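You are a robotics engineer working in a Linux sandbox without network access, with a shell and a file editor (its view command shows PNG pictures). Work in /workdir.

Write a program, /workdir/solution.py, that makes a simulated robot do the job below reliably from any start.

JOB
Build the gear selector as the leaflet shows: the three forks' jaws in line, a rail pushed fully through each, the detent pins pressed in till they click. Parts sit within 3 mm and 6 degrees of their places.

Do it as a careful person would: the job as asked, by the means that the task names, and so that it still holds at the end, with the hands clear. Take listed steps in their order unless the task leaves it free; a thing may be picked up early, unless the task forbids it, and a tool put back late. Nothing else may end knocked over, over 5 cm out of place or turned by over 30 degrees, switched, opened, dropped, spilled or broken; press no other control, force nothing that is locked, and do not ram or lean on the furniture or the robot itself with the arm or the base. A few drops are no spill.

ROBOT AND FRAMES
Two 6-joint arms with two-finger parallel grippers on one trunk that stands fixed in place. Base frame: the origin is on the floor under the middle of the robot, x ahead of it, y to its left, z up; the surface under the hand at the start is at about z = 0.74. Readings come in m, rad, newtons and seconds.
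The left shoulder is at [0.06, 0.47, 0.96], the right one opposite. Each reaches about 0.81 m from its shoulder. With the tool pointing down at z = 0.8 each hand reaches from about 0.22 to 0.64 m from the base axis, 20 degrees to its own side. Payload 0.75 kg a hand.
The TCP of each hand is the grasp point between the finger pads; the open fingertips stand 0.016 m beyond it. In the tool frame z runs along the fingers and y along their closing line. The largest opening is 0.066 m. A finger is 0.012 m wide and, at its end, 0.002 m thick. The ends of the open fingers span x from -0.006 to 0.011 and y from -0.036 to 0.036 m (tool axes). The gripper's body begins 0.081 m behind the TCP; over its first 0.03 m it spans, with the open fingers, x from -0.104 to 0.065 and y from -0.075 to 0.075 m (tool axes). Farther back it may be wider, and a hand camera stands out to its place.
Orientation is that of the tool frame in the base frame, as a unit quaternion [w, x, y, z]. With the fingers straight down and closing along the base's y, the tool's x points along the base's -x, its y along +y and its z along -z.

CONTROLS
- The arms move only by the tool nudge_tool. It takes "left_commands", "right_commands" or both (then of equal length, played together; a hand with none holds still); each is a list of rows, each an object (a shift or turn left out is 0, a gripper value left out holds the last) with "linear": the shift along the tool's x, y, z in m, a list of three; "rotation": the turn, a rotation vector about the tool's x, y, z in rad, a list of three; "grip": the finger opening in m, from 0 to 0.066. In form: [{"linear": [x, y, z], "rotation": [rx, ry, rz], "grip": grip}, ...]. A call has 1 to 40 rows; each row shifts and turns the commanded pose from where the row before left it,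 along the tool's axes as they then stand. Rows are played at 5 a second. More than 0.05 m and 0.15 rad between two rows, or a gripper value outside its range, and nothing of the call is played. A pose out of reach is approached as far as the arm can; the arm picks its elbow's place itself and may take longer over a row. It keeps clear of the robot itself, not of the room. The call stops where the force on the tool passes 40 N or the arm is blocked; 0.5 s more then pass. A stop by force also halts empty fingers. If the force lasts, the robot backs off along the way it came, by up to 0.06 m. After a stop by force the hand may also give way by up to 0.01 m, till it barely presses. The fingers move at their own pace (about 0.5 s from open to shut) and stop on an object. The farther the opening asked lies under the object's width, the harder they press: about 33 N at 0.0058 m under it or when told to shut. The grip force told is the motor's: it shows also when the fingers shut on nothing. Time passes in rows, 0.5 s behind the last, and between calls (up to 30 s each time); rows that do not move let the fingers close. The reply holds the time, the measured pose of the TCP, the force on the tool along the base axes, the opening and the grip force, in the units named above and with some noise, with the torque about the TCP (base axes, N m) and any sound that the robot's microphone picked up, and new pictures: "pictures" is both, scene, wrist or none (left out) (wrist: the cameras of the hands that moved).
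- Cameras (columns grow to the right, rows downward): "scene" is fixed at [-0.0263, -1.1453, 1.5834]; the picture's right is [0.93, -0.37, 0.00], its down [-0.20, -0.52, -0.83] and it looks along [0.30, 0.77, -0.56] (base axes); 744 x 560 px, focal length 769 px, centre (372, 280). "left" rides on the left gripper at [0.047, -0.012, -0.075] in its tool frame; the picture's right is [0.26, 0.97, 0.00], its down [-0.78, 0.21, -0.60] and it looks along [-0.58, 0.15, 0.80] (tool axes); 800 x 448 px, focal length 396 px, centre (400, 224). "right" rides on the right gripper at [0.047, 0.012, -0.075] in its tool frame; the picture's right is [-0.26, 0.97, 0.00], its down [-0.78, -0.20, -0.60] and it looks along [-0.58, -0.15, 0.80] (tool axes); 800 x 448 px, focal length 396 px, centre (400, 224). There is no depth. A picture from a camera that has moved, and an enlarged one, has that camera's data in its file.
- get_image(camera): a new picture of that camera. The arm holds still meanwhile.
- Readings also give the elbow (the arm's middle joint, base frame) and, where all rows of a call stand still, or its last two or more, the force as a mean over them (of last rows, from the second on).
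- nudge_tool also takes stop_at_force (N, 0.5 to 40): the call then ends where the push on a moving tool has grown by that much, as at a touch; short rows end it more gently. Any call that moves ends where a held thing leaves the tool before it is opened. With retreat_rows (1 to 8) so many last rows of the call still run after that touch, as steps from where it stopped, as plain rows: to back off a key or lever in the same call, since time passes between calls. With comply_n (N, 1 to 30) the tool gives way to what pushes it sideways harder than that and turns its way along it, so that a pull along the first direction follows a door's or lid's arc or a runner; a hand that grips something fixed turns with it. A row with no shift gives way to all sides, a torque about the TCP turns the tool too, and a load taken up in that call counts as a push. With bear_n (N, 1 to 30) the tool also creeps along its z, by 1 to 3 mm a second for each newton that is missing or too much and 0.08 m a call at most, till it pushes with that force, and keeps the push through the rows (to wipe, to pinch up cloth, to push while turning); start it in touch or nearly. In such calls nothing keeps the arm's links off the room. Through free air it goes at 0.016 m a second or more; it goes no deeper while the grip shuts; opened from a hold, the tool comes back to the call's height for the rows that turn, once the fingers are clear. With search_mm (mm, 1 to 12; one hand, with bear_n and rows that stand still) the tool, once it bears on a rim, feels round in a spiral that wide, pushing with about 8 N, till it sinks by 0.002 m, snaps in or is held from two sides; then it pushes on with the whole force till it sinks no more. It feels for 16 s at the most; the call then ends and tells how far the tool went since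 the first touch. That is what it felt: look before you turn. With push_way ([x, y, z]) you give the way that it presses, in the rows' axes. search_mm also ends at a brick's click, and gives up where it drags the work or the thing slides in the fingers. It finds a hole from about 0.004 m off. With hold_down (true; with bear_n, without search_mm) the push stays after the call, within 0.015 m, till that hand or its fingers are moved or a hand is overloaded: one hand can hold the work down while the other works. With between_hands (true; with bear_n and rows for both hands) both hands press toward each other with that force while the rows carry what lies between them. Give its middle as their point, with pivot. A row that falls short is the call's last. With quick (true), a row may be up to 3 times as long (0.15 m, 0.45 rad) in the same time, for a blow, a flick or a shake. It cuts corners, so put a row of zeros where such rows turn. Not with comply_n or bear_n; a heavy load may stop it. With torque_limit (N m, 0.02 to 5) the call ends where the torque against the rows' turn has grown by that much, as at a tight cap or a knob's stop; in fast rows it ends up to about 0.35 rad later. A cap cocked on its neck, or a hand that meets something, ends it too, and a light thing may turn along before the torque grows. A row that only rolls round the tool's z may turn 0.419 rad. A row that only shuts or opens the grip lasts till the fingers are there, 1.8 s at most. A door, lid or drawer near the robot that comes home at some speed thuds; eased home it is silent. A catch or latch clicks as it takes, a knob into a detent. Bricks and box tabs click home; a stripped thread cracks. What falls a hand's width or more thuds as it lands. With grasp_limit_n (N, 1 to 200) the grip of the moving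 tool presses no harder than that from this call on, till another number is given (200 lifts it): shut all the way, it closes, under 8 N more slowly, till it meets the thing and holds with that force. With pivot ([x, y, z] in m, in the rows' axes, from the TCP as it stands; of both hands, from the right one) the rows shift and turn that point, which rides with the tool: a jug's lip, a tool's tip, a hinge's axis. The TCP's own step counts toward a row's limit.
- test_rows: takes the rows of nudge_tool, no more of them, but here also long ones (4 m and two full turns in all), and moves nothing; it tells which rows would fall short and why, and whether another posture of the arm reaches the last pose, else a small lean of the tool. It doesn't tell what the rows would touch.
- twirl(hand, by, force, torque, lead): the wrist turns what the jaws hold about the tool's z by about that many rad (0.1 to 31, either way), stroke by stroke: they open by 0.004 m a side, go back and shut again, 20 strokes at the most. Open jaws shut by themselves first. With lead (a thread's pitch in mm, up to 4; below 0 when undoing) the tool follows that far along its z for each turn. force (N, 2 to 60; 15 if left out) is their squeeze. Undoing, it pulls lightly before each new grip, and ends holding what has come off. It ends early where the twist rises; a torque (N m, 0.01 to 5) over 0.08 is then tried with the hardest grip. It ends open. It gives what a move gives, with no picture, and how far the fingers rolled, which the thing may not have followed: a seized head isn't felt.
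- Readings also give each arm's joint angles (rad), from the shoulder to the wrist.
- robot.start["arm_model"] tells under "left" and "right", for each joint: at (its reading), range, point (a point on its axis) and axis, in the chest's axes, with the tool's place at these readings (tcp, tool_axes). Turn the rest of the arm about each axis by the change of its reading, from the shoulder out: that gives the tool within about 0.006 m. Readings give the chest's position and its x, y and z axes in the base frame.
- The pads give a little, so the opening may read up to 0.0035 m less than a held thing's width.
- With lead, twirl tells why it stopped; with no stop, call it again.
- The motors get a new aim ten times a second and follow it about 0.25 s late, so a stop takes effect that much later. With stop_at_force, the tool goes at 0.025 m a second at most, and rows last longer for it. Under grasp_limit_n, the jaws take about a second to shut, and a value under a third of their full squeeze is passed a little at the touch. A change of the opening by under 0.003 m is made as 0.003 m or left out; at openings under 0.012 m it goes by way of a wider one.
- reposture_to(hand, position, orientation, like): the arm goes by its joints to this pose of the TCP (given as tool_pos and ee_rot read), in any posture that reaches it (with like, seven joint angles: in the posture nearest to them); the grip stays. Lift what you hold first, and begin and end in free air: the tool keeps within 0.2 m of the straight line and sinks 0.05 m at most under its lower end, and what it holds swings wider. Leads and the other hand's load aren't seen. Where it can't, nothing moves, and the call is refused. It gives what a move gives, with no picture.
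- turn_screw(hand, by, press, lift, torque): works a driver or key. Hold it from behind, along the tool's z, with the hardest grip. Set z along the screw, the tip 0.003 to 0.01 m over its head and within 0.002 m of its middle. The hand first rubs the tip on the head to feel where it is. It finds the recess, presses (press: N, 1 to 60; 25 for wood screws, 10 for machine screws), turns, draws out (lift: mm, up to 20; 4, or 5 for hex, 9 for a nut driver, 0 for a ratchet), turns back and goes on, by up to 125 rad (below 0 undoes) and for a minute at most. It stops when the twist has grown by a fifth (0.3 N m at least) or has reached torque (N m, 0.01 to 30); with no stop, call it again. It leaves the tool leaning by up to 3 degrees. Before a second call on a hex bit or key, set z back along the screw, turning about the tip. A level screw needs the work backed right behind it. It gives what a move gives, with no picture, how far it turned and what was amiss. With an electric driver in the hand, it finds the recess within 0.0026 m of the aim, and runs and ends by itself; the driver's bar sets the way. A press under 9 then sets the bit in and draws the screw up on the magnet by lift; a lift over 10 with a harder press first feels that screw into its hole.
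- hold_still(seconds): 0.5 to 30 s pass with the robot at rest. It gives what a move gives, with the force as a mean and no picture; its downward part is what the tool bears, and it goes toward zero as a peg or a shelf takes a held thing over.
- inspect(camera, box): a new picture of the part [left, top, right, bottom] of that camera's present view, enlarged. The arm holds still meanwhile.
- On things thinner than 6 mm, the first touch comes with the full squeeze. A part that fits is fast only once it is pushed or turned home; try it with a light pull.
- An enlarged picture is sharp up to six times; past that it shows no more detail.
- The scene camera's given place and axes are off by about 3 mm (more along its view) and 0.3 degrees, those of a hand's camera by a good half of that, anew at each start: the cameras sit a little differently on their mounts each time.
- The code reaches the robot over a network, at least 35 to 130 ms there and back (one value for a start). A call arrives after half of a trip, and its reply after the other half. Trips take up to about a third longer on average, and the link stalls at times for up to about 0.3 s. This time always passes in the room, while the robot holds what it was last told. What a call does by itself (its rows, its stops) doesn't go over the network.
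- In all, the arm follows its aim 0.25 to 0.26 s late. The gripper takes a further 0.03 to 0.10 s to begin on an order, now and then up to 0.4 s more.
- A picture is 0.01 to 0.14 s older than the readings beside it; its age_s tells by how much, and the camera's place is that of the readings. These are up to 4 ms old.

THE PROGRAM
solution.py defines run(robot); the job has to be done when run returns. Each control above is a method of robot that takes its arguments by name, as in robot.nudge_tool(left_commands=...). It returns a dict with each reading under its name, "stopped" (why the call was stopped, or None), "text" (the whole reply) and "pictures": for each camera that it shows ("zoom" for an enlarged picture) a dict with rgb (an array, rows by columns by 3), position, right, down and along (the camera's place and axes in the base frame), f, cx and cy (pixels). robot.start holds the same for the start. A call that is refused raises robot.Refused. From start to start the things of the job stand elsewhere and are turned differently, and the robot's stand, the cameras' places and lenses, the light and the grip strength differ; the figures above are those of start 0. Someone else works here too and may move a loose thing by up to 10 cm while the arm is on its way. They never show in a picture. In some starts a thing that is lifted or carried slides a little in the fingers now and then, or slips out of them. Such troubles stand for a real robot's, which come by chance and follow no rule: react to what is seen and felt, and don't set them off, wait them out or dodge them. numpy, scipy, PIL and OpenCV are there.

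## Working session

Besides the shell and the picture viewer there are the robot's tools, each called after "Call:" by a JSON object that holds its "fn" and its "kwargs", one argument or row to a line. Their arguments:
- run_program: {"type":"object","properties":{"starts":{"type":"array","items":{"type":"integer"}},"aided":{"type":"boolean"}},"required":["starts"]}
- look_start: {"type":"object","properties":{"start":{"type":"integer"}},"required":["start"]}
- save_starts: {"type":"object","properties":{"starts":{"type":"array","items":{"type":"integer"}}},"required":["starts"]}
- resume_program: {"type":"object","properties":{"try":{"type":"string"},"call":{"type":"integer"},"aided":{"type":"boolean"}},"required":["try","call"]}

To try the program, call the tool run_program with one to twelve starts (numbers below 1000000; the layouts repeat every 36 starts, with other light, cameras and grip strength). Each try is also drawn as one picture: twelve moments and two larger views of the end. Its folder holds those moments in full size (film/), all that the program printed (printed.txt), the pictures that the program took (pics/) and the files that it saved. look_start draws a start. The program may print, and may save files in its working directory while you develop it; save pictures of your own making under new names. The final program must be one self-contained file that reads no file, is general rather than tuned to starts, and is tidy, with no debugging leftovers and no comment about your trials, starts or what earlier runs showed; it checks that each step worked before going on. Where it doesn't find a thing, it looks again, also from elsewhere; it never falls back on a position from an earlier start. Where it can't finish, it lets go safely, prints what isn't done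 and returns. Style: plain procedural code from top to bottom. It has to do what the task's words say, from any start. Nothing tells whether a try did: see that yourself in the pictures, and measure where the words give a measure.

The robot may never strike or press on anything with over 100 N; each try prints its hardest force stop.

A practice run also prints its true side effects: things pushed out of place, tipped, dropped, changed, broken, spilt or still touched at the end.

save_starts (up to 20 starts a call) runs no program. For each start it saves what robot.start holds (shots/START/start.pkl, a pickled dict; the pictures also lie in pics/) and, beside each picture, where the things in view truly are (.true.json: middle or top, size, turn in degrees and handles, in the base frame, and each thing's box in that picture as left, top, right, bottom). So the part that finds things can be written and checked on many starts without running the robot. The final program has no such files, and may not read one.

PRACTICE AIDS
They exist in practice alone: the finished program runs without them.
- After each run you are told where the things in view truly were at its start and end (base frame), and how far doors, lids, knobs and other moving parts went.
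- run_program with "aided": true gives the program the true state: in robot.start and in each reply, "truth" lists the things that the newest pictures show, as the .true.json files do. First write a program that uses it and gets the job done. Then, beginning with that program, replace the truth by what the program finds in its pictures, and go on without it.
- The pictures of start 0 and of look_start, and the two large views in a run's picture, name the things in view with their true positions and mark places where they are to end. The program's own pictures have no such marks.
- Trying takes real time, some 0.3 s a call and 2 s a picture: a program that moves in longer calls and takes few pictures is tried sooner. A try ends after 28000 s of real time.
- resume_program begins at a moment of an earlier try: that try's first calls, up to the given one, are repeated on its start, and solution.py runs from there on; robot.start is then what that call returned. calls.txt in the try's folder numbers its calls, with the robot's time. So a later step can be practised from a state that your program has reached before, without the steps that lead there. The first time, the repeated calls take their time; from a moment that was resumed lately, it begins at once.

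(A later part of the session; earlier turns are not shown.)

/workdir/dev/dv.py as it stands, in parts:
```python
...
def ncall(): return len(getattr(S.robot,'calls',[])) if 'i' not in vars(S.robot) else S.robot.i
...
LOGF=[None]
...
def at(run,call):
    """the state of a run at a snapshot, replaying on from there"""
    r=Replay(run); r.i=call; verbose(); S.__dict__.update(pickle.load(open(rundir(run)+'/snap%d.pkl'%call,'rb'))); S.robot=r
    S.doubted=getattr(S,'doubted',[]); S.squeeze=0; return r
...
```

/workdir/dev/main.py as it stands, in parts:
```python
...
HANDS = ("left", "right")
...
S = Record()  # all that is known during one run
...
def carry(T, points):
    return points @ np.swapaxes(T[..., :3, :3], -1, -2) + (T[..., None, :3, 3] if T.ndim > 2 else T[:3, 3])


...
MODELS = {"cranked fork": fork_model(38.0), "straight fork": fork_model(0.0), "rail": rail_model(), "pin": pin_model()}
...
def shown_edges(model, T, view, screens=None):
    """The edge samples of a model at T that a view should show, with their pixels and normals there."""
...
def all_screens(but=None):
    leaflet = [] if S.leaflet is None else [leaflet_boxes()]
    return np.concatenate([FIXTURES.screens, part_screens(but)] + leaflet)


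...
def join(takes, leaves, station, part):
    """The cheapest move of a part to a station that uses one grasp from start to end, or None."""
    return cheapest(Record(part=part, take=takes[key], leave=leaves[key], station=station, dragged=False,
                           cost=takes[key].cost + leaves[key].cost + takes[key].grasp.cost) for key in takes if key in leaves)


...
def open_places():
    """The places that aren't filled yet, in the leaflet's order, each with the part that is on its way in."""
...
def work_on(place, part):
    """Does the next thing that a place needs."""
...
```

```bash
cd /workdir; sed -n 110,210p src/20_models.py; cat dev/pics.py; export OMP_NUM_THREADS=1; python3 dev/pics.py 038_start150 list 1040 1170
```

```text
        pocket(x - 15.5, x + 15.5, 187, y1, 4.1, 12.5)
    for x, y in product((55, 115), (179, 239)):
        edges += circle_edges(np.array([x, y, 6.8]), Z, 3.2, 0, 6)
    block(-68.1, -32, 153.1, 297.2, 0, 16, trim=3, posts=True)
    for y in (177, 225, 273):
        edges += circle_edges(np.array([-50, y, 16]), Z, 6.5, 1)
    block(70, 190, -340, -190, 0, 3.8, foot=None)
    for y in (-213, -317.3):
        boxes.append(box(72, 188, y - 5, y + 5, 3.8, 16))
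        for x0, x1 in ((72, 81.2), (94.8, 123.2), (136.8, 165.2), (178.8, 188)):
            block(x0, x1, y - 5, y + 5, 16, 21.3, trim=1, foot=None)
    return make_model(edges, boxes)


def fork_model(crank):
    """Origin under the hub, y along the bore, z up; the jaws stand crank mm towards x."""
    edges = slab_edges([(-15.9, 0), (15.9, 0), (15.9, 23.7), (12, 32), (-12, 32), (-15.9, 23.7)], 11.6)
    boxes = [box(-16, 16, -11.7, 11.7, 0, 24), box(-12, 12, -11.7, 11.7, 24, 32)]
    for side in (-1, 1):
        edges += circle_edges(np.array([0, side * 11.6, BORE_HEIGHT - FLOOR]), side * Y, 7.8)
        x0, x1 = sorted((crank + side * 28.2, crank + side * 38.8))
        edges += slab_edges([(x0, 92.4), (x1, 92.4), (x1, 109.9), (x0, 109.9)], 6.0)
        boxes.append(box(x0, x1, -6, 6, 92.4, 110))
    arc = np.linspace(-84, 84, 13) * DEG
    edges += slab_edges([(crank + r * np.sin(a), 96.1 - r * np.cos(a)) for r, angles in ((38, arc), (30, arc[::-1])) for a in angles], 5.0)
    boxes += [carry_boxes(shift(crank, 0, 96.1) @ turn(1, -a), box(-8, 8, -5, 5, -38, -30)) for a in arc[1::2]]
    if crank:
        edges += slab_edges([(-12, 32), (12.5, 32), (31.3, 58.7), (9.5, 71.7)], 5.0)
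        edges += slab_edges([(15.9, 0), (31, 0), (31, 7.2), (15.9, 7.2)], 11.6)
        boxes += [carry_boxes(shift(0.5, 0, 32) @ turn(1, 30 * DEG), box(-11, 11, -5, 5, -5, 38)), box(16, 31, -11.7, 11.7, 0, 7.2)]
    else:
        edges += slab_edges([(-10.8, 32), (10.8, 32), (10.8, 61), (-10.8, 61)], 5.0)
        boxes.append(box(-10.8, 10.8, -5, 5, 32, 62))
    edges = np.array(edges)
    outside = [box_distance(edges[:, 0] + edges[:, k], np.concatenate(boxes)) > 0.1 for k in (2, 3)]
    middle = np.array([crank * 0.7, 0, 58])
    return make_model(edges[outside[0] & outside[1]], boxes, round=False, middle=middle, key=NOTHING, details=[(middle, 72)])


RAIL_LENGTH, KNOB_LENGTH, PIN_LENGTH, HEAD_LENGTH = 225.0, 25.0, 27.5, 12.0


def rail_model():
    """Origin at the knob's free end, z towards the tip."""
    profile = [(0, 7.5), (1.5, 9), (KNOB_LENGTH - 1, 9), (KNOB_LENGTH, 8), (KNOB_LENGTH, 6), (191.5, 6), (194.5, 4.2), (198.5, 4.2),
               (201.5, 6), (RAIL_LENGTH - 6, 6), (RAIL_LENGTH, 3.5)]
    return make_model(round_edges(profile, 3.0), [box(-9, 9, -9, 9, 0, KNOB_LENGTH), box(-6, 6, -6, 6, KNOB_LENGTH, RAIL_LENGTH)],
                      core=0.75, round=True, middle=RAIL_LENGTH / 2 * Z, key=RAIL_LENGTH * Z, details=[(32 * Z, 45), (193 * Z, 45)])


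def pin_model():
    """Origin on top of the head, z towards the tip."""
    profile = [(0, 8), (1, 9), (HEAD_LENGTH, 9), (HEAD_LENGTH, 6), (23.5, 6), (24.5, 5)]
    return make_model(round_edges(profile, 1.0), [box(-9, 9, -9, 9, 0, HEAD_LENGTH), box(-6, 6, -6, 6, HEAD_LENGTH, PIN_LENGTH - 2)],
                      core=0.75, round=True, middle=10.0 * Z, key=PIN_LENGTH * Z, details=[(12 * Z, 30)])


def leaflet_model():
    """Origin in the middle of the card's lower edge, x away from the reader."""
    lean = turn(1, 30 * DEG)
    card = lean @ turn(1, -90 * DEG)
    edges = np.array(rectangle_edges(6, 303, -210, 210, 2, bright=-1, trim=5))[::2] @ card[:3, :3].T
    return make_model(edges, [carry_boxes(lean, box(-1, 40, -213, 213, 0, 306)), box(30, 195, -213, 213, 0, 60)])


LEAFLET = leaflet_model()
FIXTURES = fixture_model()
MODELS = {"cranked fork": fork_model(38.0), "straight fork": fork_model(0.0), "rail": rail_model(), "pin": pin_model()}
KNOB = Record(edges=MODELS["rail"].edges[MODELS["rail"].edges[:, 0, 2] <= KNOB_LENGTH], screens=MODELS["rail"].screens)


# A finger's section at some z of the tool: its x from and to, and its two faces beyond the opening.
FINGER_PROFILE = np.array([(-72, -21, 22, 8, 30), (-46, -28, 30, 6, 30), (-33, -23, 21, 5, 25), (-20, -17, 17.5, 3.5, 18),
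                           (0, -9, 13, 0.5, 8), (16, -3, 9.5, 0, 3)])
HAND_BOXES = np.concatenate([box(-19, 19, -76, 76, -98, -72), box(19, 63, -27, 27, -96, -72), box(-107, -35, -22, 22, -136, -96),
                             box(-35, 15, -22, 22, -131, -98), box(-32, 32, -32, 32, -225, -131)])
LINK_BOXES = (box(-70, 70, -70, 70, -130, 30), box(-45, 45, -45, 45, 0, UPPER_ARM + 20), box(-32, 32, -32, 32, -20, FOREARM))


def finger_section(z):
    return [np.interp(z, FINGER_PROFILE[:, 0], column) for column in FINGER_PROFILE[:, 1:].T]


def finger_boxes(opening):
    """The fingers in the tool frame, in slices from the tip to the root."""
    boxes, levels = [], (16, 10, 3, -5, -14, -24, -35, -48, -72)
    for side, (z0, z1) in product((-1, 1), zip(levels, levels[1:])):
        x0, x1, inner, outer = finger_section(max(z1, -46))
        boxes.append(box(x0, x1, side * (opening / 2 + inner - 1), side * (opening / 2 + outer), z0, z1))
    return np.concatenate(boxes)


def arm_boxes(hand, q=None):
    frames = links(hand, posture(hand) if q is None else q)
    gripper = np.concatenate([HAND_BOXES, finger_boxes(S.arm[hand].opening)])
    return np.concatenate([carry_boxes(S.base @ T, b) for T, b in zip(frames[:3] + frames[4:], LINK_BOXES + (gripper,))])


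from dv import *
d=load_rec(sys.argv[1]); ims=[]
if sys.argv[2]=='list':
    print([(i,n[0],k['camera']) for i,(n,k,r) in enumerate(d['calls']) if int(sys.argv[3])<=i<=int(sys.argv[4]) and isinstance(r,dict) and r.get('pictures')]); sys.exit()
for i in map(int,sys.argv[2:]):
    im=list(unpk(d['calls'][i][2])['pictures'].values())[0]['rgb']; im=cv2.resize(im,(640,int(640*im.shape[0]/im.shape[1]))); im=np.uint8(255*(im/255)**.8)
    cv2.putText(im,str(i),(5,20),0,.7,(255,255,0),2); ims.append(im)
h=max(i.shape[0] for i in ims); ims=[np.pad(i,((0,h-i.shape[0]),(0,0),(0,0))) for i in ims]+[np.zeros((h,640,3),np.uint8)]*(len(ims)%2)
cv2.imwrite('/workdir/tmp/a.png',np.vstack([np.hstack(ims[k:k+2]) for k in range(0,len(ims),2)])[...,::-1])
[(1048, 'g', 'right'), (1049, 'i', 'right'), (1051, 'g', 'scene'), (1052, 'i', 'scene'), (1053, 'i', 'scene'), (1057, 'g', 'left'), (1058, 'i', 'left'), (1059, 'i', 'left'), (1062, 'g', 'left'), (1063, 'i', 'left'), (1064, 'i', 'left'), (1067, 'g', 'left'), (1068, 'i', 'left'), (1069, 'i', 'left'), (1080, 'g', 'right'), (1081, 'i', 'right'), (1083, 'g', 'scene'), (1084, 'i', 'scene'), (1085, 'i', 'scene'), (1088, 'g', 'left'), (1089, 'i', 'left'), (1090, 'i', 'left'), (1093, 'g', 'left'), (1094, 'i', 'left'), (1097, 'g', 'left'), (1098, 'i', 'left'), (1111, 'g', 'right'), (1112, 'i', 'right'), (1114, 'g', 'scene'), (1115, 'i', 'scene'), (1116, 'i', 'scene'), (1119, 'g', 'left'), (1120, 'i', 'left'), (1121, 'i', 'left'), (1124, 'g', 'left'), (1125, 'i', 'left'), (1128, 'g', 'left'), (1129, 'i', 'left'), (1147, 'g', 'scene'), (1148, 'i', 'scene'), (1149, 'i', 'scene'), (1152, 'g', 'right'), (1153, 'i', 'right'), (1154, 'i', 'right'), (1157, 'g', 'scene'), (1158, 'i', 'scene'), (1159, 'i', 'scene'), (1160, 'i', 'scene'), (1161, 'i', 'scene'),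 (1163, 'g', 'scene'), (1164, 'i', 'scene'), (1167, 'g', 'left'), (1168, 'i', 'left')]
```

```bash
cd /workdir; export OMP_NUM_THREADS=1; python3 dev/pics.py 038_start150 1053 1062 1085 1093 1116 1124 1149 1167
```

```text
(no output)
```

View /workdir/tmp/a.png

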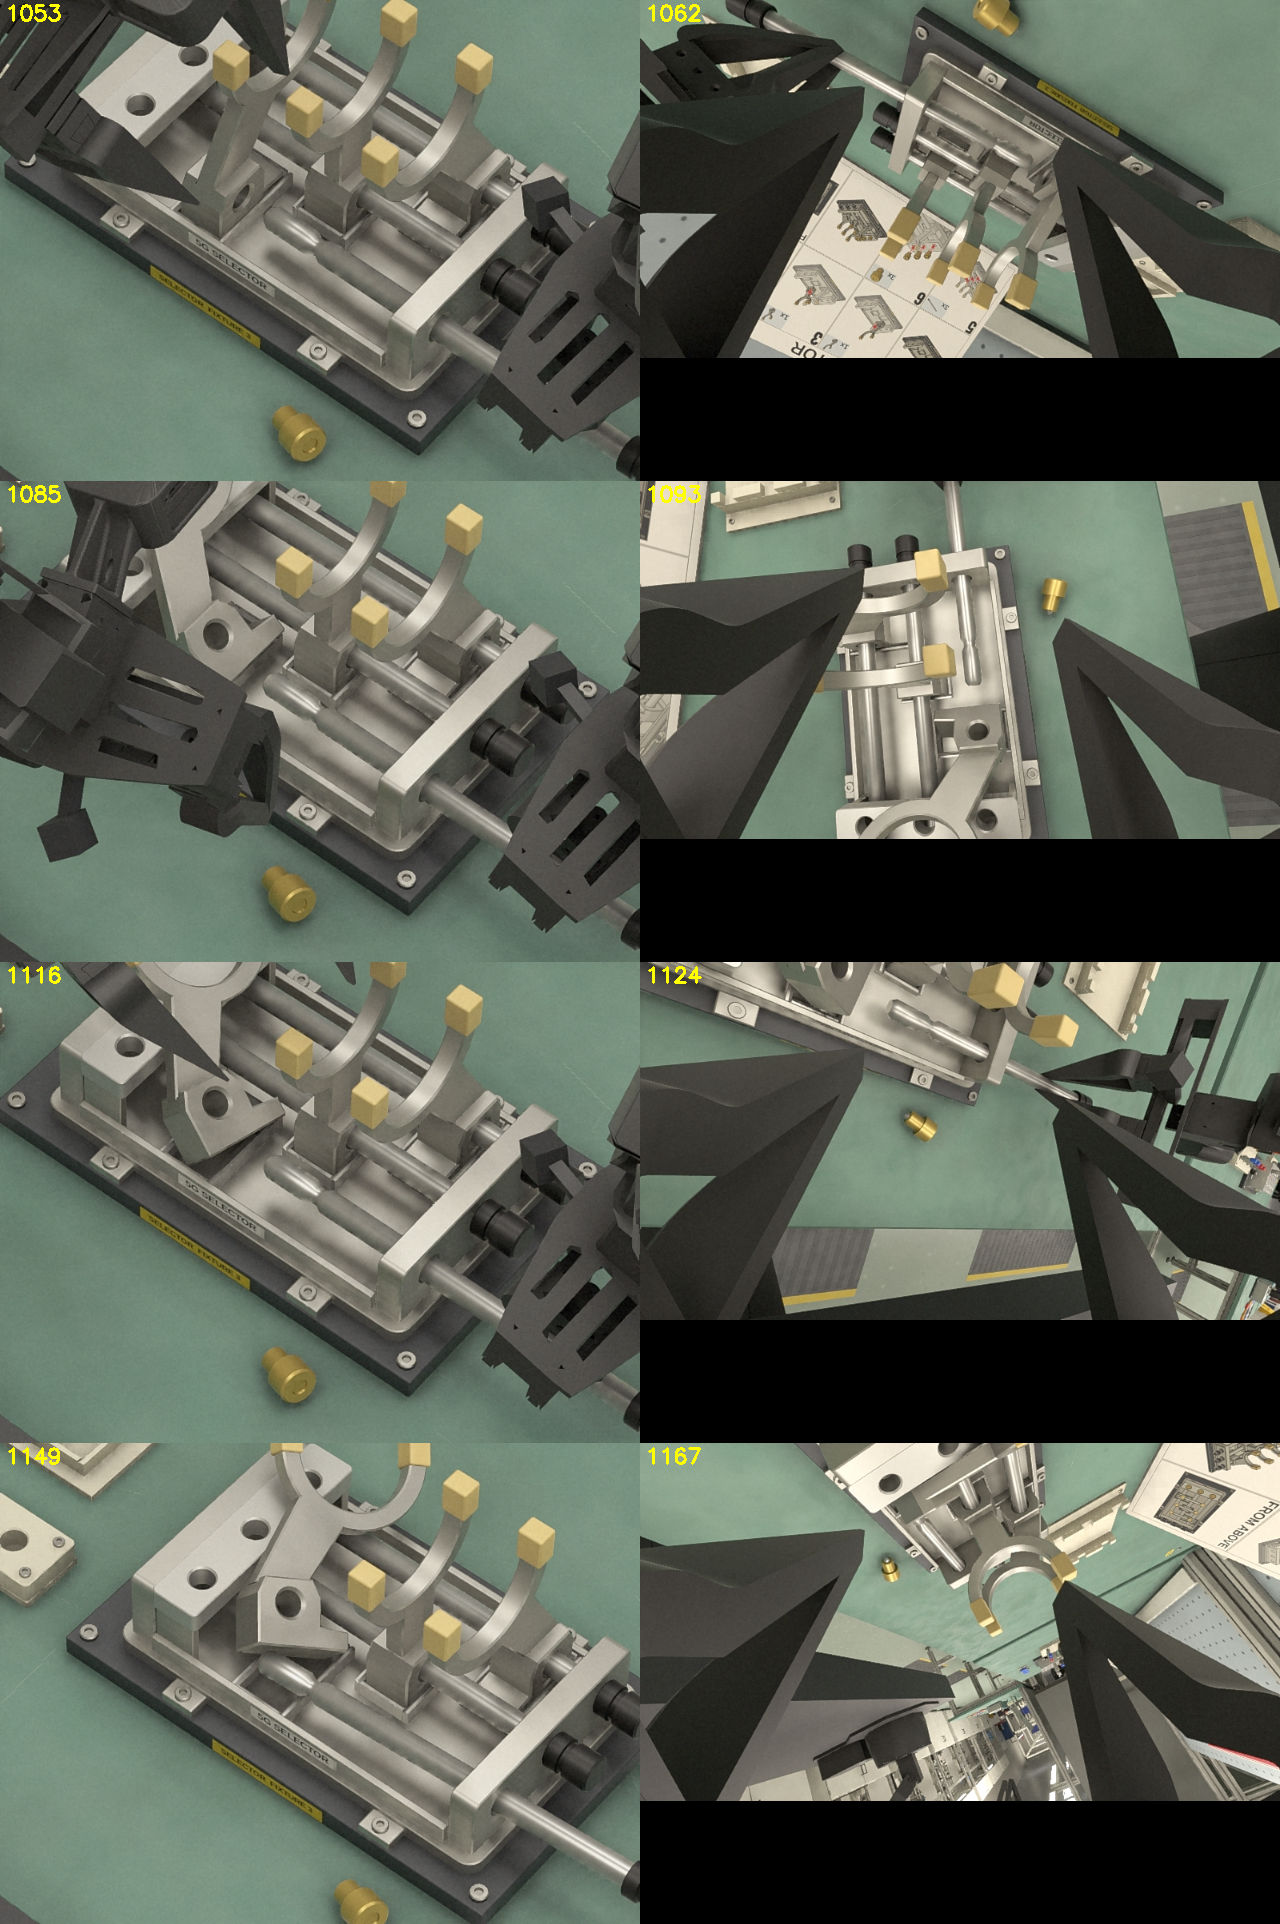

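```bash
cd /workdir; export OMP_NUM_THREADS=1; python3 dev/pics.py 038_start150 1057 1059 1064 1067 1068 1069
```

```text
(no output)
```

View /workdir/tmp/a.png

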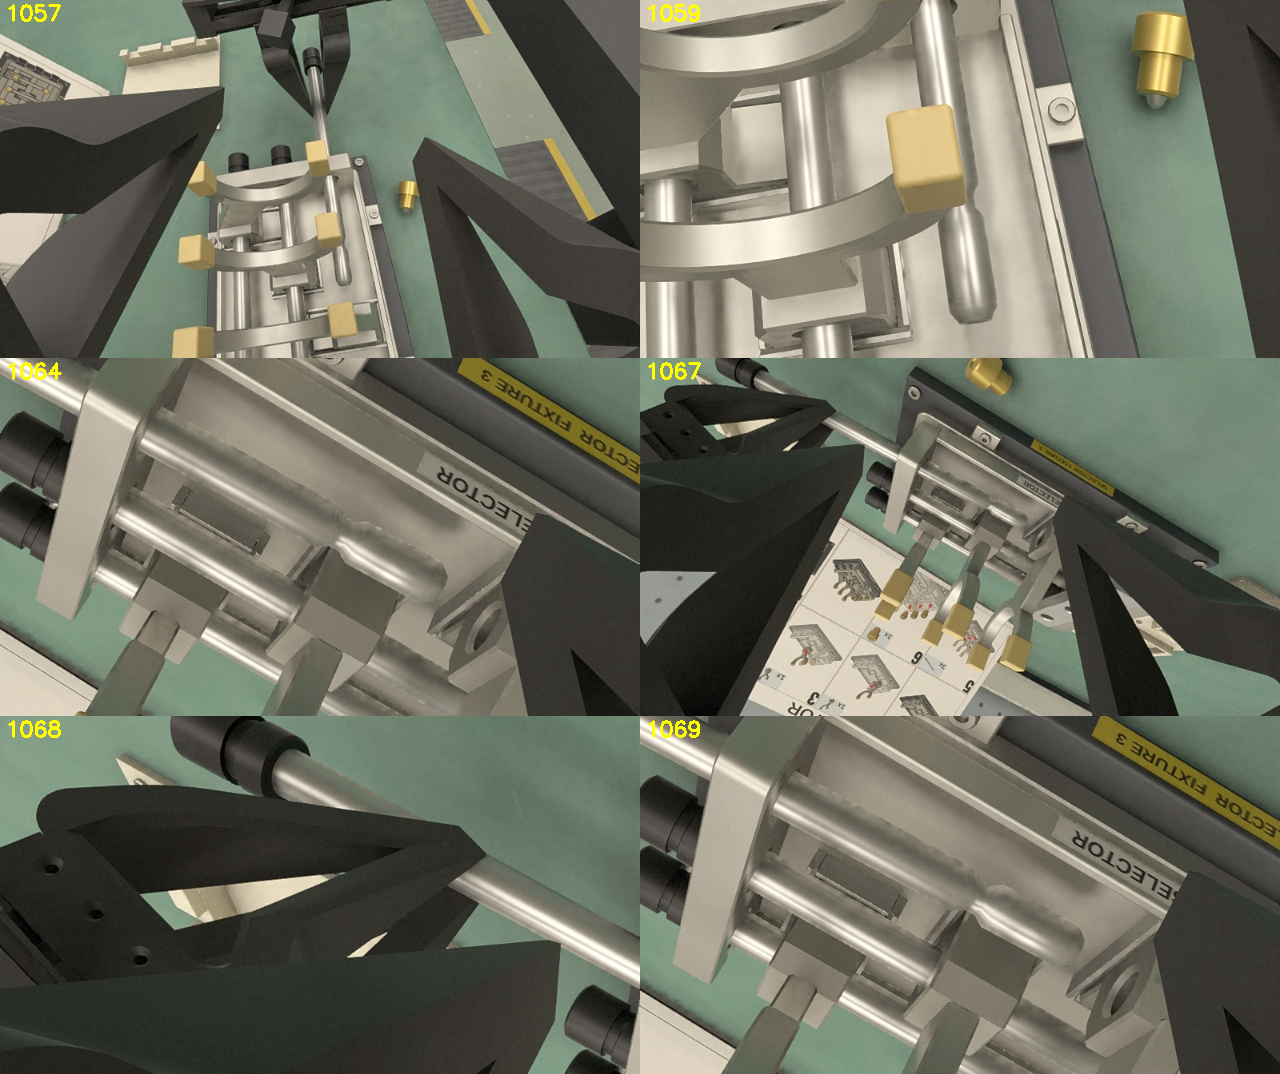

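```bash
cd /workdir; awk '/^MOVE 960/,/^SURVEY 1170/' runs/038_start150/log.txt | grep "view call\|measure_held" | cut -c1-150; cat src/30_vision.py
```

```text
  view call 962 right q 0.00 n 0 corr 0.0mm 0.00deg
  view call 981 right q 0.00 n 0 corr 0.0mm 0.00deg
  view call 984 scene q 0.65 n 1992 corr 0.6mm 0.02deg
  measure_held 986 rail q 0.44 n 133 doubt 1.40 [ 0.4 -0.2 -1.9  0.   0.1 -0.1] r0.65 s0.38
  view call 989 left q 0.70 n 376 corr 0.5mm 0.03deg
  measure_held 992 rail q 0.48 n 239 doubt 0.78 [ 0.8  0.2  0.5 -0.1 -0.7  0.3] r0.63 s0.37 l0.71 l0.45
  view call 994 left q 0.75 n 275 corr 0.3mm 0.05deg
  measure_held 996 rail q 0.44 n 344 doubt 0.42 [ 0.   0.   0.   0.  -0.  -0.1] r0.63 s0.37 l0.73 l0.46 l0.34
  view call 998 left q 0.77 n 273 corr 0.4mm 0.07deg
  measure_held 1001 rail q 0.42 n 481 doubt 0.35 [-0.   0.2  0.1  0.   0.  -0.1] r0.61 s0.36 l0.73 l0.46 l0.35 l0.43 l0.35
  view call 1048 right q 0.51 n 25 corr 0.0mm 0.00deg
  view call 1051 scene q 0.66 n 1205 corr 0.4mm 0.02deg
  measure_held 1054 rail q 0.57 n 237 doubt 0.57 [-1.  -0.6 -1.1  0.1 -1.4 -0.4] r0.61 s0.58 s0.55
  view call 1057 left q 0.66 n 695 corr 0.5mm 0.02deg
  measure_held 1060 rail q 0.55 n 304 doubt 0.43 [ 0.   0.5  0.7 -0.1 -0.7  0.4] r0.64 s0.59 s0.56 l0.35 l0.47
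  view call 1062 left q 0.64 n 566 corr 0.6mm 0.04deg
  measure_held 1065 rail q 0.44 n 430 doubt 0.41 [-0.1  0.   1.  -0.1 -0.6  0.3] r0.64 s0.58 s0.52 l0.35 l0.48 l0.30 l0.16
  view call 1067 left q 0.64 n 583 corr 0.7mm 0.04deg
  measure_held 1070 rail q 0.40 n 553 doubt 0.33 [ 1.3  0.3 -0.7  0.  -1.3  0. ] r0.58 s0.35 s0.32 l0.27 l0.49 l0.58 l0.35 l0.56 l0.34
  view call 1080 right q 0.60 n 16 corr 0.0mm 0.00deg
  view call 1083 scene q 0.67 n 1121 corr 0.7mm 0.05deg
  measure_held 1086 rail q 0.56 n 228 doubt 0.57 [-1.2 -0.5 -0.5  0.   2.4 -0.2] r0.62 s0.57 s0.53
  view call 1088 left q 0.62 n 799 corr 0.5mm 0.05deg
  measure_held 1091 rail q 0.49 n 377 doubt 0.55 [ 0.5  0.6  1.2 -0.2 -1.3  0.7] r0.59 s0.54 s0.46 l0.61 l0.35
  view call 1093 left q 0.65 n 992 corr 0.4mm 0.03deg
  measure_held 1095 rail q 0.48 n 446 doubt 0.42 [ 0.2 -0.3 -0.3  0.1  0.4 -0.3] r0.61 s0.53 s0.46 l0.59 l0.32 l0.52
  view call 1097 left q 0.65 n 1008 corr 0.4mm 0.03deg
  measure_held 1099 rail q 0.49 n 515 doubt 0.37 [ 0.1 -0.1 -0.1  0.   0.1 -0.1] r0.61 s0.52 s0.47 l0.58 l0.32 l0.52 l0.54
  view call 1111 right q 0.57 n 15 corr 0.0mm 0.00deg
  view call 1114 scene q 0.62 n 1547 corr 0.4mm 0.01deg
  measure_held 1117 rail q 0.56 n 222 doubt 0.60 [-2.9 -0.4 -2.   0.1  2.8 -0.5] r0.59 s0.57 s0.53
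  view call 1119 left q 0.55 n 730 corr 0.7mm 0.05deg
  measure_held 1122 rail q 0.48 n 373 doubt 0.56 [ 1.   0.5  1.  -0.2 -1.6  0.8] r0.59 s0.51 s0.46 l0.61 l0.35
  view call 1124 left q 0.62 n 580 corr 0.3mm 0.05deg
  measure_held 1126 rail q 0.43 n 474 doubt 0.38 [ 0.3  0.1 -0.1  0.1  0.1 -0.3] r0.59 s0.46 s0.44 l0.62 l0.37 l0.33
  view call 1128 left q 0.61 n 589 corr 0.3mm 0.06deg
  measure_held 1130 rail q 0.41 n 589 doubt 0.34 [ 0.4  0.1 -0.   0.1  0.  -0.2] r0.58 s0.43 s0.41 l0.59 l0.36 l0.37 l0.33
  view call 1147 scene q 0.63 n 2196 corr 0.8mm 0.02deg
  view call 1152 right q 0.48 n 818 corr 0.6mm 0.10deg
  view call 1157 scene q 0.63 n 2196 corr 0.8mm 0.02deg
  view call 1163 scene q 0.63 n 2195 corr 0.8mm 0.02deg
  view call 1167 left q 0.67 n 669 corr 0.1mm 0.03deg
# ------------------------------------------------------------------------------------------------ vision

def make_view(camera, picture):
    """A picture with what is known of its camera, and with the arms as they stood."""
    rgb = picture["rgb"].astype(np.float32)
    red, green, blue = rgb.transpose(2, 0, 1)
    shades = np.dstack([rgb.mean(2), 1.5 * (red - green), blue - (red + green) / 2])
    view = Record(camera=camera, rgb=picture["rgb"], shades=cv2.GaussianBlur(shades, (0, 0), 0.6), f=picture["f"],
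                  centre=np.array([picture["cx"], picture["cy"]]), size=np.array(rgb.shape[1::-1]),
                  told=told_pose(picture), grain=None, maps=None)
    if camera in HANDS:
        view.reading = solve_joints(camera, view.told @ inv(S.mount[camera]))
    if S.base is not None:
        view.T, view.readings = predict_camera(view)[0], {hand: arm.reading for hand, arm in S.arm.items()}
        view.arms = np.concatenate([arm_boxes(hand) for hand in HANDS])
        view.arms[:, 4] += 1.5
        view.arms = view.arms[[box_distance(view.T[:3, 3], b[None]) > 1 for b in view.arms]]
    return view


def told_pose(picture):
    axes = np.c_[picture["right"], picture["down"], picture["along"]]
    return pose(1000 * np.array(picture["position"]), Rotation.from_matrix(axes).as_matrix())


def project(view, points):
    """Pixels and depths of world points."""
    inside = (points - view.T[:3, 3]) @ view.T[:3, :3]
    return view.centre + view.f * inside[..., :2] / np.maximum(inside[..., 2:], 1.0), inside[..., 2]


def pixel_rays(view, pixels):
    flat = (np.asarray(pixels, float) - view.centre) / view.f
    return unit(np.concatenate([flat, np.ones(flat.shape[:-1] + (1,))], -1) @ view.T[:3, :3].T)


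def in_picture(view, pixels, depths):
    return (depths > 25) & ((pixels > 4) & (pixels < view.size - 4)).all(-1)


def shown_edges(model, T, view, screens=None):
    """The edge samples of a model at T that a view should show, with their pixels and normals there."""
    edges = model.edges
    eye = carry(inv(T), view.T[:3, 3])
    sight = unit(eye - edges[:, 0])
    first, second = (sight * edges[:, 2]).sum(1), (sight * edges[:, 3]).sum(1)
    outline = first * second <= 0
    faced = np.where(edges[:, 5, 0] > 0, outline, (np.maximum(first, second) > 0.15) | (first == 0))
    faced &= abs((sight * edges[:, 1]).sum(1)) < 0.97
    edges, outline = edges[faced], outline[faced]
    points = carry(T, edges[:, 0])
    pixels, depths = project(view, points)
    keep = in_picture(view, pixels, depths)
    if screens is not None:
        lifted = edges[keep, 0] + 0.5 * (edges[keep, 2] + edges[keep, 3])
        keep[keep] = ~(hidden(lifted, eye, model.screens) | hidden(carry(T, lifted), view.T[:3, 3], screens))
    edges, points, pixels = edges[keep], points[keep], pixels[keep]
    normals = unit(project(view, points + 0.1 * edges[:, 1] @ T[:3, :3].T)[0] - pixels)[:, ::-1] * (1, -1)
    bright, outward = (np.sign(((project(view, points + 0.1 * side @ T[:3, :3].T)[0] - pixels) * normals).sum(1).round(6))
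                       for side in (edges[:, 4], edges[:, 2] + edges[:, 3]))
    return Record(points=edges[:, 0], pixels=pixels, normals=normals, bright=bright, outward=outward * outline[keep],
                  weight=np.where(outline[keep], 1.0, 0.5), scale=view.f / depths[keep])


def find_edges(view, shown, reach):
    """How far along its normal the likeliest edge lies from each sample, in pixels, and how clear it is."""
    step = max(0.5, reach / 16)
    offsets = np.arange(-reach - 2 * step, reach + 2.01 * step, step)
    across = shown.pixels[:, None] + offsets[:, None] * shown.normals[:, None] - 0.5
    profile = 0
    for aside in (-1.2, 0, 1.2):
        spots = (across + aside * max(1, step) * shown.normals[:, None, ::-1] * (1, -1)).astype(np.float32)
        profile = profile + cv2.remap(view.shades, spots, None, cv2.INTER_LINEAR, borderMode=cv2.BORDER_REPLICATE) / 3
    change = profile[:, 2:] - profile[:, :-2]
    slope = norm(change, axis=2)
    slope[shown.bright[:, None] * change[..., 0] < -0.5 * slope] = 0
    peak = (slope[:, 1:-1] >= slope[:, :-2]) & (slope[:, 1:-1] > slope[:, 2:])
    contrast = slope[:, 1:-1] / (profile[:, 2:-2, 0] + 40) / min(1, 2 * step)
    clear = peak * contrast ** 2 / (contrast ** 2 + 0.05 ** 2) * np.sqrt(np.minimum(contrast / 0.3, 1))
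    best = np.argmax(clear * np.exp(-1.5 * (offsets[2:-2] / reach) ** 2), 1)
    rows = np.arange(len(best))
    before, top, after = (slope[rows, best + k] for k in range(3))
    between = np.clip(0.5 * (before - after) / np.minimum(before - 2 * top + after, -1e-6), -1, 1)
    return offsets[best + 2] + step * between, clear[rows, best]


def fit(model, T, views, belief, screens, reaches, slack=0.01):
    """Moves a model from T onto the edges that the views show; belief is the information held about T.

    Each view may be off sideways by about the slack, and may show things a little fat or thin. Gives the
    pose, the information that the views add, and for each view the edge found and the edge looked for.
    """
    start, faults = T, np.zeros((len(views), 3))
    information, found, sought = np.zeros((6, 6)), np.zeros(len(views)), np.zeros(len(views))
    for reach in reaches:
        matches = []
        for k, view in enumerate(views):
            shown = shown_edges(model, T, view, np.concatenate([screens, view.arms]))
            if len(shown.points) >= 8:
                shown.effects = np.c_[shown.normals, shown.outward] * shown.scale[:, None]
                shown.pixels = shown.pixels + (shown.effects @ faults[k])[:, None] * shown.normals
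                shown.reach = max(2.5, reach * np.median(shown.scale))
                offsets, shown.clear = find_edges(view, shown, shown.reach)
                matches.append((k, shown, (shown.pixels * shown.normals).sum(1) + offsets))
        for _ in range(3):
            information, pull, found, sought, ties = np.zeros((6, 6)), np.zeros(6), 0 * found, 0 * sought, []
            for k, shown, target in matches:
                into = inv(views[k].T) @ T
                inside = carry(into, shown.points)
                flat = inside[:, :2] / inside[:, 2:]
                miss = target - ((views[k].centre + views[k].f * flat) * shown.normals).sum(1)
                slope = views[k].f / inside[:, 2:] * np.c_[shown.normals, -(shown.normals * flat).sum(1)] @ into[:3, :3]
                J = np.c_[slope, np.cross(shown.points, slope), shown.effects]
                rest = (miss - shown.effects @ faults[k]) / shown.reach
                weight = shown.weight * shown.clear / (1 + (rest / 0.3) ** 2)
                weight *= min(1, 40 / max(weight.sum(), 1)) / (0.5 ** 2 + (0.25 * shown.scale) ** 2)
                A = J.T @ (np.c_[J, miss] * weight[:, None])
                tie = np.linalg.solve(A[6:, 6:9] + np.diag(np.array([slack, slack, 0.15]) ** -2), np.delete(A[6:], (6, 7, 8), 1))
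                information += A[:6, :6] - A[:6, 6:9] @ tie[:, :6]
                pull += A[:6, 9] - A[:6, 6:9] @ tie[:, 6]
                found[k], sought[k] = shown.weight @ (shown.clear * np.exp(-0.5 * (rest / 0.45) ** 2)), shown.weight.sum()
                ties.append((k, tie))
            step = np.linalg.solve(information + belief, pull + belief @ to_twist(inv(T) @ start))
            T = T @ from_twist(step)
            for k, tie in ties:
                faults[k] = tie @ np.r_[-step, 1]
    return Record(T=T, information=information, found=found, sought=sought, count=sought.sum(),
                  quality=found.sum() / max(sought.sum(), 1))


def believe(*spreads):
    """The information about a pose whose shifts (mm) and turns (degrees) are known so well."""
    return np.diag(1 / (np.array(spreads) * (1, 1, 1, DEG, DEG, DEG)) ** 2)


def grain(view):
    """The direction of the edges about each pixel, as a vector of twice their normal's angle."""
    if view.grain is None:
        smooth = cv2.GaussianBlur(view.shades, (0, 0), 0.7)
        gx, gy = cv2.Sobel(smooth, -1, 1, 0) / 8, cv2.Sobel(smooth, -1, 0, 1) / 8
        doubled = np.dstack([(gx * gx - gy * gy).sum(2), 2 * (gx * gy).sum(2)])
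        size = norm(doubled, axis=2) + 1e-6
        contrast = size / (smooth[..., 0] + 40) ** 2
        view.grain = cv2.GaussianBlur(doubled * (contrast / (contrast + 0.03 ** 2) / size)[..., None], (0, 0), 1.5).astype(np.float16)
    return view.grain


def agreement(view, pixels, normals):
    """How well the picture's edges at these pixels lie across these normals, from -1 to 1."""
    spots = np.clip(pixels, 0, view.size - 1).astype(int)
    there = grain(view)[spots[..., 1], spots[..., 0]] * in_picture(view, pixels, np.inf)[..., None]
    return there[..., 0] * (normals[..., 0] ** 2 - normals[..., 1] ** 2) + there[..., 1] * 2 * normals.prod(-1)


# ------------------------------------------------------------------------------------------- calibration
# The unknown errors: the base's place in the world, each arm's joint offsets, each camera's seat.

JOINT_ERRORS = {"left": slice(6, 12), "right": slice(12, 18)}
CAMERA_ERRORS = {"left": slice(18, 24), "right": slice(24, 30), "scene": slice(30, 36)}
ERROR_SPREADS = np.r_[15, 15, 1.5, 3e-4, 3e-4, 0.03, [0.04] * 12, ([2.0] * 3 + [0.004] * 3) * 2, 4, 4, 8, [0.006] * 3]
MODEL_SLACK = np.diag(np.repeat([0.25, 0.0008], 3) ** 2)


def predict_camera(view):
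    """A view's world pose by the calibration, and how a change of each error would move it."""
    J = np.zeros((6, len(S.errors)))
    J[:, :6] = np.eye(6)
    T = view.told
    if view.camera in HANDS:
        frames = links(view.camera, view.reading + S.errors[JOINT_ERRORS[view.camera]])
        J[:, JOINT_ERRORS[view.camera]] = adjoint(S.base) @ joint_twists(frames)
        T = frames[-1] @ S.mount[view.camera]
    T = S.base @ T @ from_twist(S.errors[CAMERA_ERRORS[view.camera]])
    J[:, CAMERA_ERRORS[view.camera]] = adjoint(T)
    return T, J


def calibrate():
    """Solves for the errors from all the views that were placed against the fixtures."""
    for _ in range(4):
        information = np.diag(ERROR_SPREADS ** -2.0)
        pull = -information @ S.errors
        for fix in S.fixes:
            T, J = predict_camera(fix)
            miss = to_twist(fix.T @ inv(T))
            weight = fix.weight / (1 + miss @ fix.weight @ miss / 30) if fix.used else fix.weight
            fix.used = True
            information += J.T @ weight @ J
            pull += J.T @ weight @ miss
        S.covariance = inv(information)
        S.errors = S.errors + S.covariance @ pull
        S.base = from_twist(S.errors[:6]) @ S.first_base


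def swing_onto_fixtures(view, reach=70):
    """Turns a view whose aim is only roughly known till the fixtures' edges meet the picture's."""
    field = np.pad(grain(view).astype(np.float32), ((reach, reach), (reach, reach), (0, 0)))
    start, best = view.T, (0, view.T)
    for roll, closer in product(np.arange(-6, 7, 2) * DEG, (-10, 0, 10)):
        view.T = start @ shift(z=closer) @ turn(2, roll)
        shown = shown_edges(FIXTURES, np.eye(4), view, view.arms)
        score = np.zeros((2 * reach + 1, 2 * reach + 1), np.float32)
        for (x, y), (a, b) in zip(shown.pixels[::2].astype(int), shown.normals[::2]):
            score += field[y:y + len(score), x:x + len(score)] @ np.float32([a * a - b * b, 2 * a * b])
        if score.max() > best[0]:
            middle = shown.pixels.mean(0)
            moved = middle + np.unravel_index(score.argmax(), score.shape)[::-1] - reach
            swing = np.cross(pixel_rays(view, moved), pixel_rays(view, middle)) @ view.T[:3, :3]
            best = (score.max(), view.T @ from_twist(np.r_[NOTHING, swing]))
    view.T = best[1]


def localise(view, keep=False):
    """Places a view against the fixtures if it shows enough of them, and adds it to the calibration."""
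    predicted, J = predict_camera(view)
    covariance = J @ S.covariance @ J.T + 4 * MODEL_SLACK
    doubt = np.sqrt(np.trace(covariance[:3, :3]))
    if doubt > 6 and view.camera in HANDS:
        swing_onto_fixtures(view)
    reaches = (8, 6, 4, 3, 2, 1.2, 0.8) if doubt > 3 else (2.5, 1.5, 0.8)
    result = fit(FIXTURES, np.eye(4), [view], inv(covariance), part_screens(), reaches)
    view.quality, view.count = result.quality, result.count
    view.placed = result.count >= 60 and result.quality >= 0.3
    if not view.placed:
        view.T = predicted
        return view
    view.T = inv(result.T) @ view.T
    weight = inv(inv(result.information + believe(1e3, 1e3, 1e3, 90, 90, 90)) + MODEL_SLACK)
    S.fixes.append(Record(camera=view.camera, told=view.told, reading=getattr(view, "reading", None), T=view.T,
                          weight=weight, used=False))
    if not keep:
        calibrate()
    return view


def find_housing(picture):
    """Seeks the fixtures over the whole bench in the scene picture, and starts the calibration there."""
    view = make_view("scene", picture)
    view.T, best = view.told, (0, None)
    shifts = np.array([(x, y, 0) for x in np.arange(-180, 181, 4.0) for y in np.arange(-280, 281, 4.0)])
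    for yaw in np.arange(-12, 13, 3) * DEG:
        T = shift(420, 0, BENCH_HEIGHT) @ turn(2, yaw)
        shown = shown_edges(FIXTURES, T, view, np.zeros((0, 5, 3)))
        score = sum(agreement(view, project(view, point + shifts)[0], normal)
                    for point, normal in zip(carry(T, shown.points[::9]), shown.normals[::9]))
        if score.max() > best[0]:
            best = (score.max(), pose(shifts[score.argmax()]) @ T)
    S.base = S.first_base = inv(best[1])
    S.errors, S.covariance, S.fixes = np.zeros(36), np.diag(ERROR_SPREADS ** 2), []
    return localise(make_view("scene", picture))


def part_screens(but=None):
    return np.concatenate([np.zeros((0, 5, 3))] + [carry_boxes(part.T, MODELS[part.kind].screens)
                                                    for part in S.parts if part is not but])
```

```bash
cd /workdir/dev; export OMP_NUM_THREADS=1 OPENBLAS_NUM_THREADS=1; cat t68.py; cat > t80.py <<'E'
# replays a snapshot; at each fit of a held rail: where it is believed at the wall and at the tip; overlays at a call
from dv import *
run,snap,stop=sys.argv[1],int(sys.argv[2]),int(sys.argv[3]); shots=list(map(int,sys.argv[4:]))
r=at(run,snap); r.stop=stop; LOGF[0]=open(os.devnull,'w')
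f=M.fit_part
def g(kind,T,views,belief,but=None,*a,**k):
    res=f(kind,T,views,belief,but,*a,**k)
    if kind=='rail' and any(S.arm[h].held is but for h in HANDS):
        T=res.T; w=T[:3,3]+T[:3,2]*(-95-T[1,3])/T[1,2]
        print(ncall(),'q%.2f'%res.quality,'wall',w.round(1),'tip',carry(T,225*Z).round(1),'axis',(T[:3,2]*1e3).round(),' '.join('%s%.2f/%d'%(v.camera[0],f/max(s,1),s) for v,f,s in zip(views,res.found,res.sought)))
        if ncall() in shots:
            ims=[]
            for v in views:
                im=cv2.resize(v.rgb,None,fx=1,fy=1); sh=shown_edges(MODELS['rail'],T,v,np.concatenate([v.arms,all_screens(but)]))
                for p in sh.pixels: cv2.circle(im,tuple(int(a) for a in np.round((p-.5)*8)),10,(255,0,0),-1,cv2.LINE_AA,3)
                ims.append(cv2.resize(im,(660,int(660*im.shape[0]/im.shape[1])),interpolation=cv2.INTER_AREA))
            h=max(i.shape[0] for i in ims); ims=[np.pad(i,((0,h-i.shape[0]),(0,0),(0,0))) for i in ims]+[np.zeros((h,660,3),np.uint8)]*(-len(ims)%3)
            cv2.imwrite('/workdir/tmp/f%d.png'%ncall(),np.vstack([np.hstack(ims[k:k+3]) for k in range(0,len(ims),3)])[...,::-1])
    return res
M.fit_part=g
try: M.work_on(*open_places()[0])
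except End as e: print('end',e.args)
E
python3 t80.py 038_start150 960 1135 1065 1070
```

```text
# plan at a snapshot: RUN call
from dv import *
at(sys.argv[1],int(sys.argv[2])); t=time.process_time()
m=plan(open_places()[0][0]); print(m and describe(m),S.squeeze,time.process_time()-t)
986 q0.44 wall [-41.  -95.   39.2] tip [ -40.9 -127.2   39.2] axis [  -2. 1000.   -1.] r0.65/27 s0.38/106
992 q0.48 wall [-39.6 -95.   38.1] tip [ -39.7 -126.4   38.5] axis [   4. 1000.  -13.] r0.63/29 s0.37/105 l0.71/34 l0.45/71
996 q0.44 wall [-39.6 -95.   38.8] tip [ -39.7 -125.9   39.2] axis [   3. 1000.  -13.] r0.63/30 s0.37/105 l0.73/32 l0.46/71 l0.34/105
1001 q0.42 wall [-39.8 -95.   39.1] tip [ -39.8 -125.8   39.5] axis [   1. 1000.  -12.] r0.61/30 s0.36/104 l0.73/32 l0.46/71 l0.35/105 l0.43/34 l0.35/104
1054 q0.57 wall [-39.6 -95.   42.7] tip [-38.6  -5.1  41.9] axis [  11. 1000.   -8.] r0.61/26 s0.58/96 s0.55/115
1060 q0.55 wall [-38.2 -95.   42.2] tip [-36.3  -6.   40.6] axis [  22. 1000.  -19.] r0.64/27 s0.59/94 s0.56/112 l0.35/16 l0.47/54
1065 q0.44 wall [-38. -95.  41.] tip [-35.9  -5.8  38.4] axis [ 24. 999. -29.] r0.64/29 s0.58/93 s0.52/111 l0.35/18 l0.48/56 l0.30/37 l0.16/84
1070 q0.40 wall [-37.7 -95.   40.5] tip [-35.8  -5.2  35.7] axis [ 21. 998. -53.] r0.58/29 s0.35/93 s0.32/112 l0.27/15 l0.49/57 l0.58/38 l0.35/83 l0.56/39 l0.34/85
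1086 q0.56 wall [-39.1 -95.   42. ] tip [-39.2 -12.   43.6] axis [  -1. 1000.   20.] r0.62/29 s0.57/93 s0.53/105
1091 q0.49 wall [-37.4 -95.   39.9] tip [-36.3 -11.9  39.7] axis [  13. 1000.   -2.] r0.59/29 s0.54/93 s0.46/108 l0.61/56 l0.35/90
1095 q0.48 wall [-38.2 -95.   41.7] tip [-37.8 -11.7  42.2] axis [   5. 1000.    6.] r0.61/31 s0.53/94 s0.46/108 l0.59/55 l0.32/90 l0.52/68
1099 q0.49 wall [-38.4 -95.   42.5] tip [-38.2 -11.6  43.2] axis [   3. 1000.    9.] r0.61/31 s0.52/94 s0.47/109 l0.58/54 l0.32/91 l0.52/68 l0.54/68
1117 q0.56 wall [-39.4 -95.   42.1] tip [-40.2 -12.9  44.2] axis [  -9. 1000.   26.] r0.59/33 s0.57/84 s0.53/105
1122 q0.48 wall [-37.8 -95.   40.4] tip [-37.3 -12.3  40.3] axis [   5. 1000.   -1.] r0.59/31 s0.51/85 s0.46/107 l0.61/57 l0.35/91
1126 q0.43 wall [-38.3 -95.   41.7] tip [-38.5 -12.1  41.9] axis [  -2. 1000.    2.] r0.59/32 s0.46/83 s0.44/105 l0.62/54 l0.37/91 l0.33/109
1130 q0.41 wall [-38.4 -95.   42.2] tip [-38.9 -11.7  42.4] axis [  -6. 1000.    3.] r0.58/32 s0.43/82 s0.41/106 l0.59/53 l0.36/93 l0.37/111 l0.33/111
end (1135, 'nudge_tool')
```

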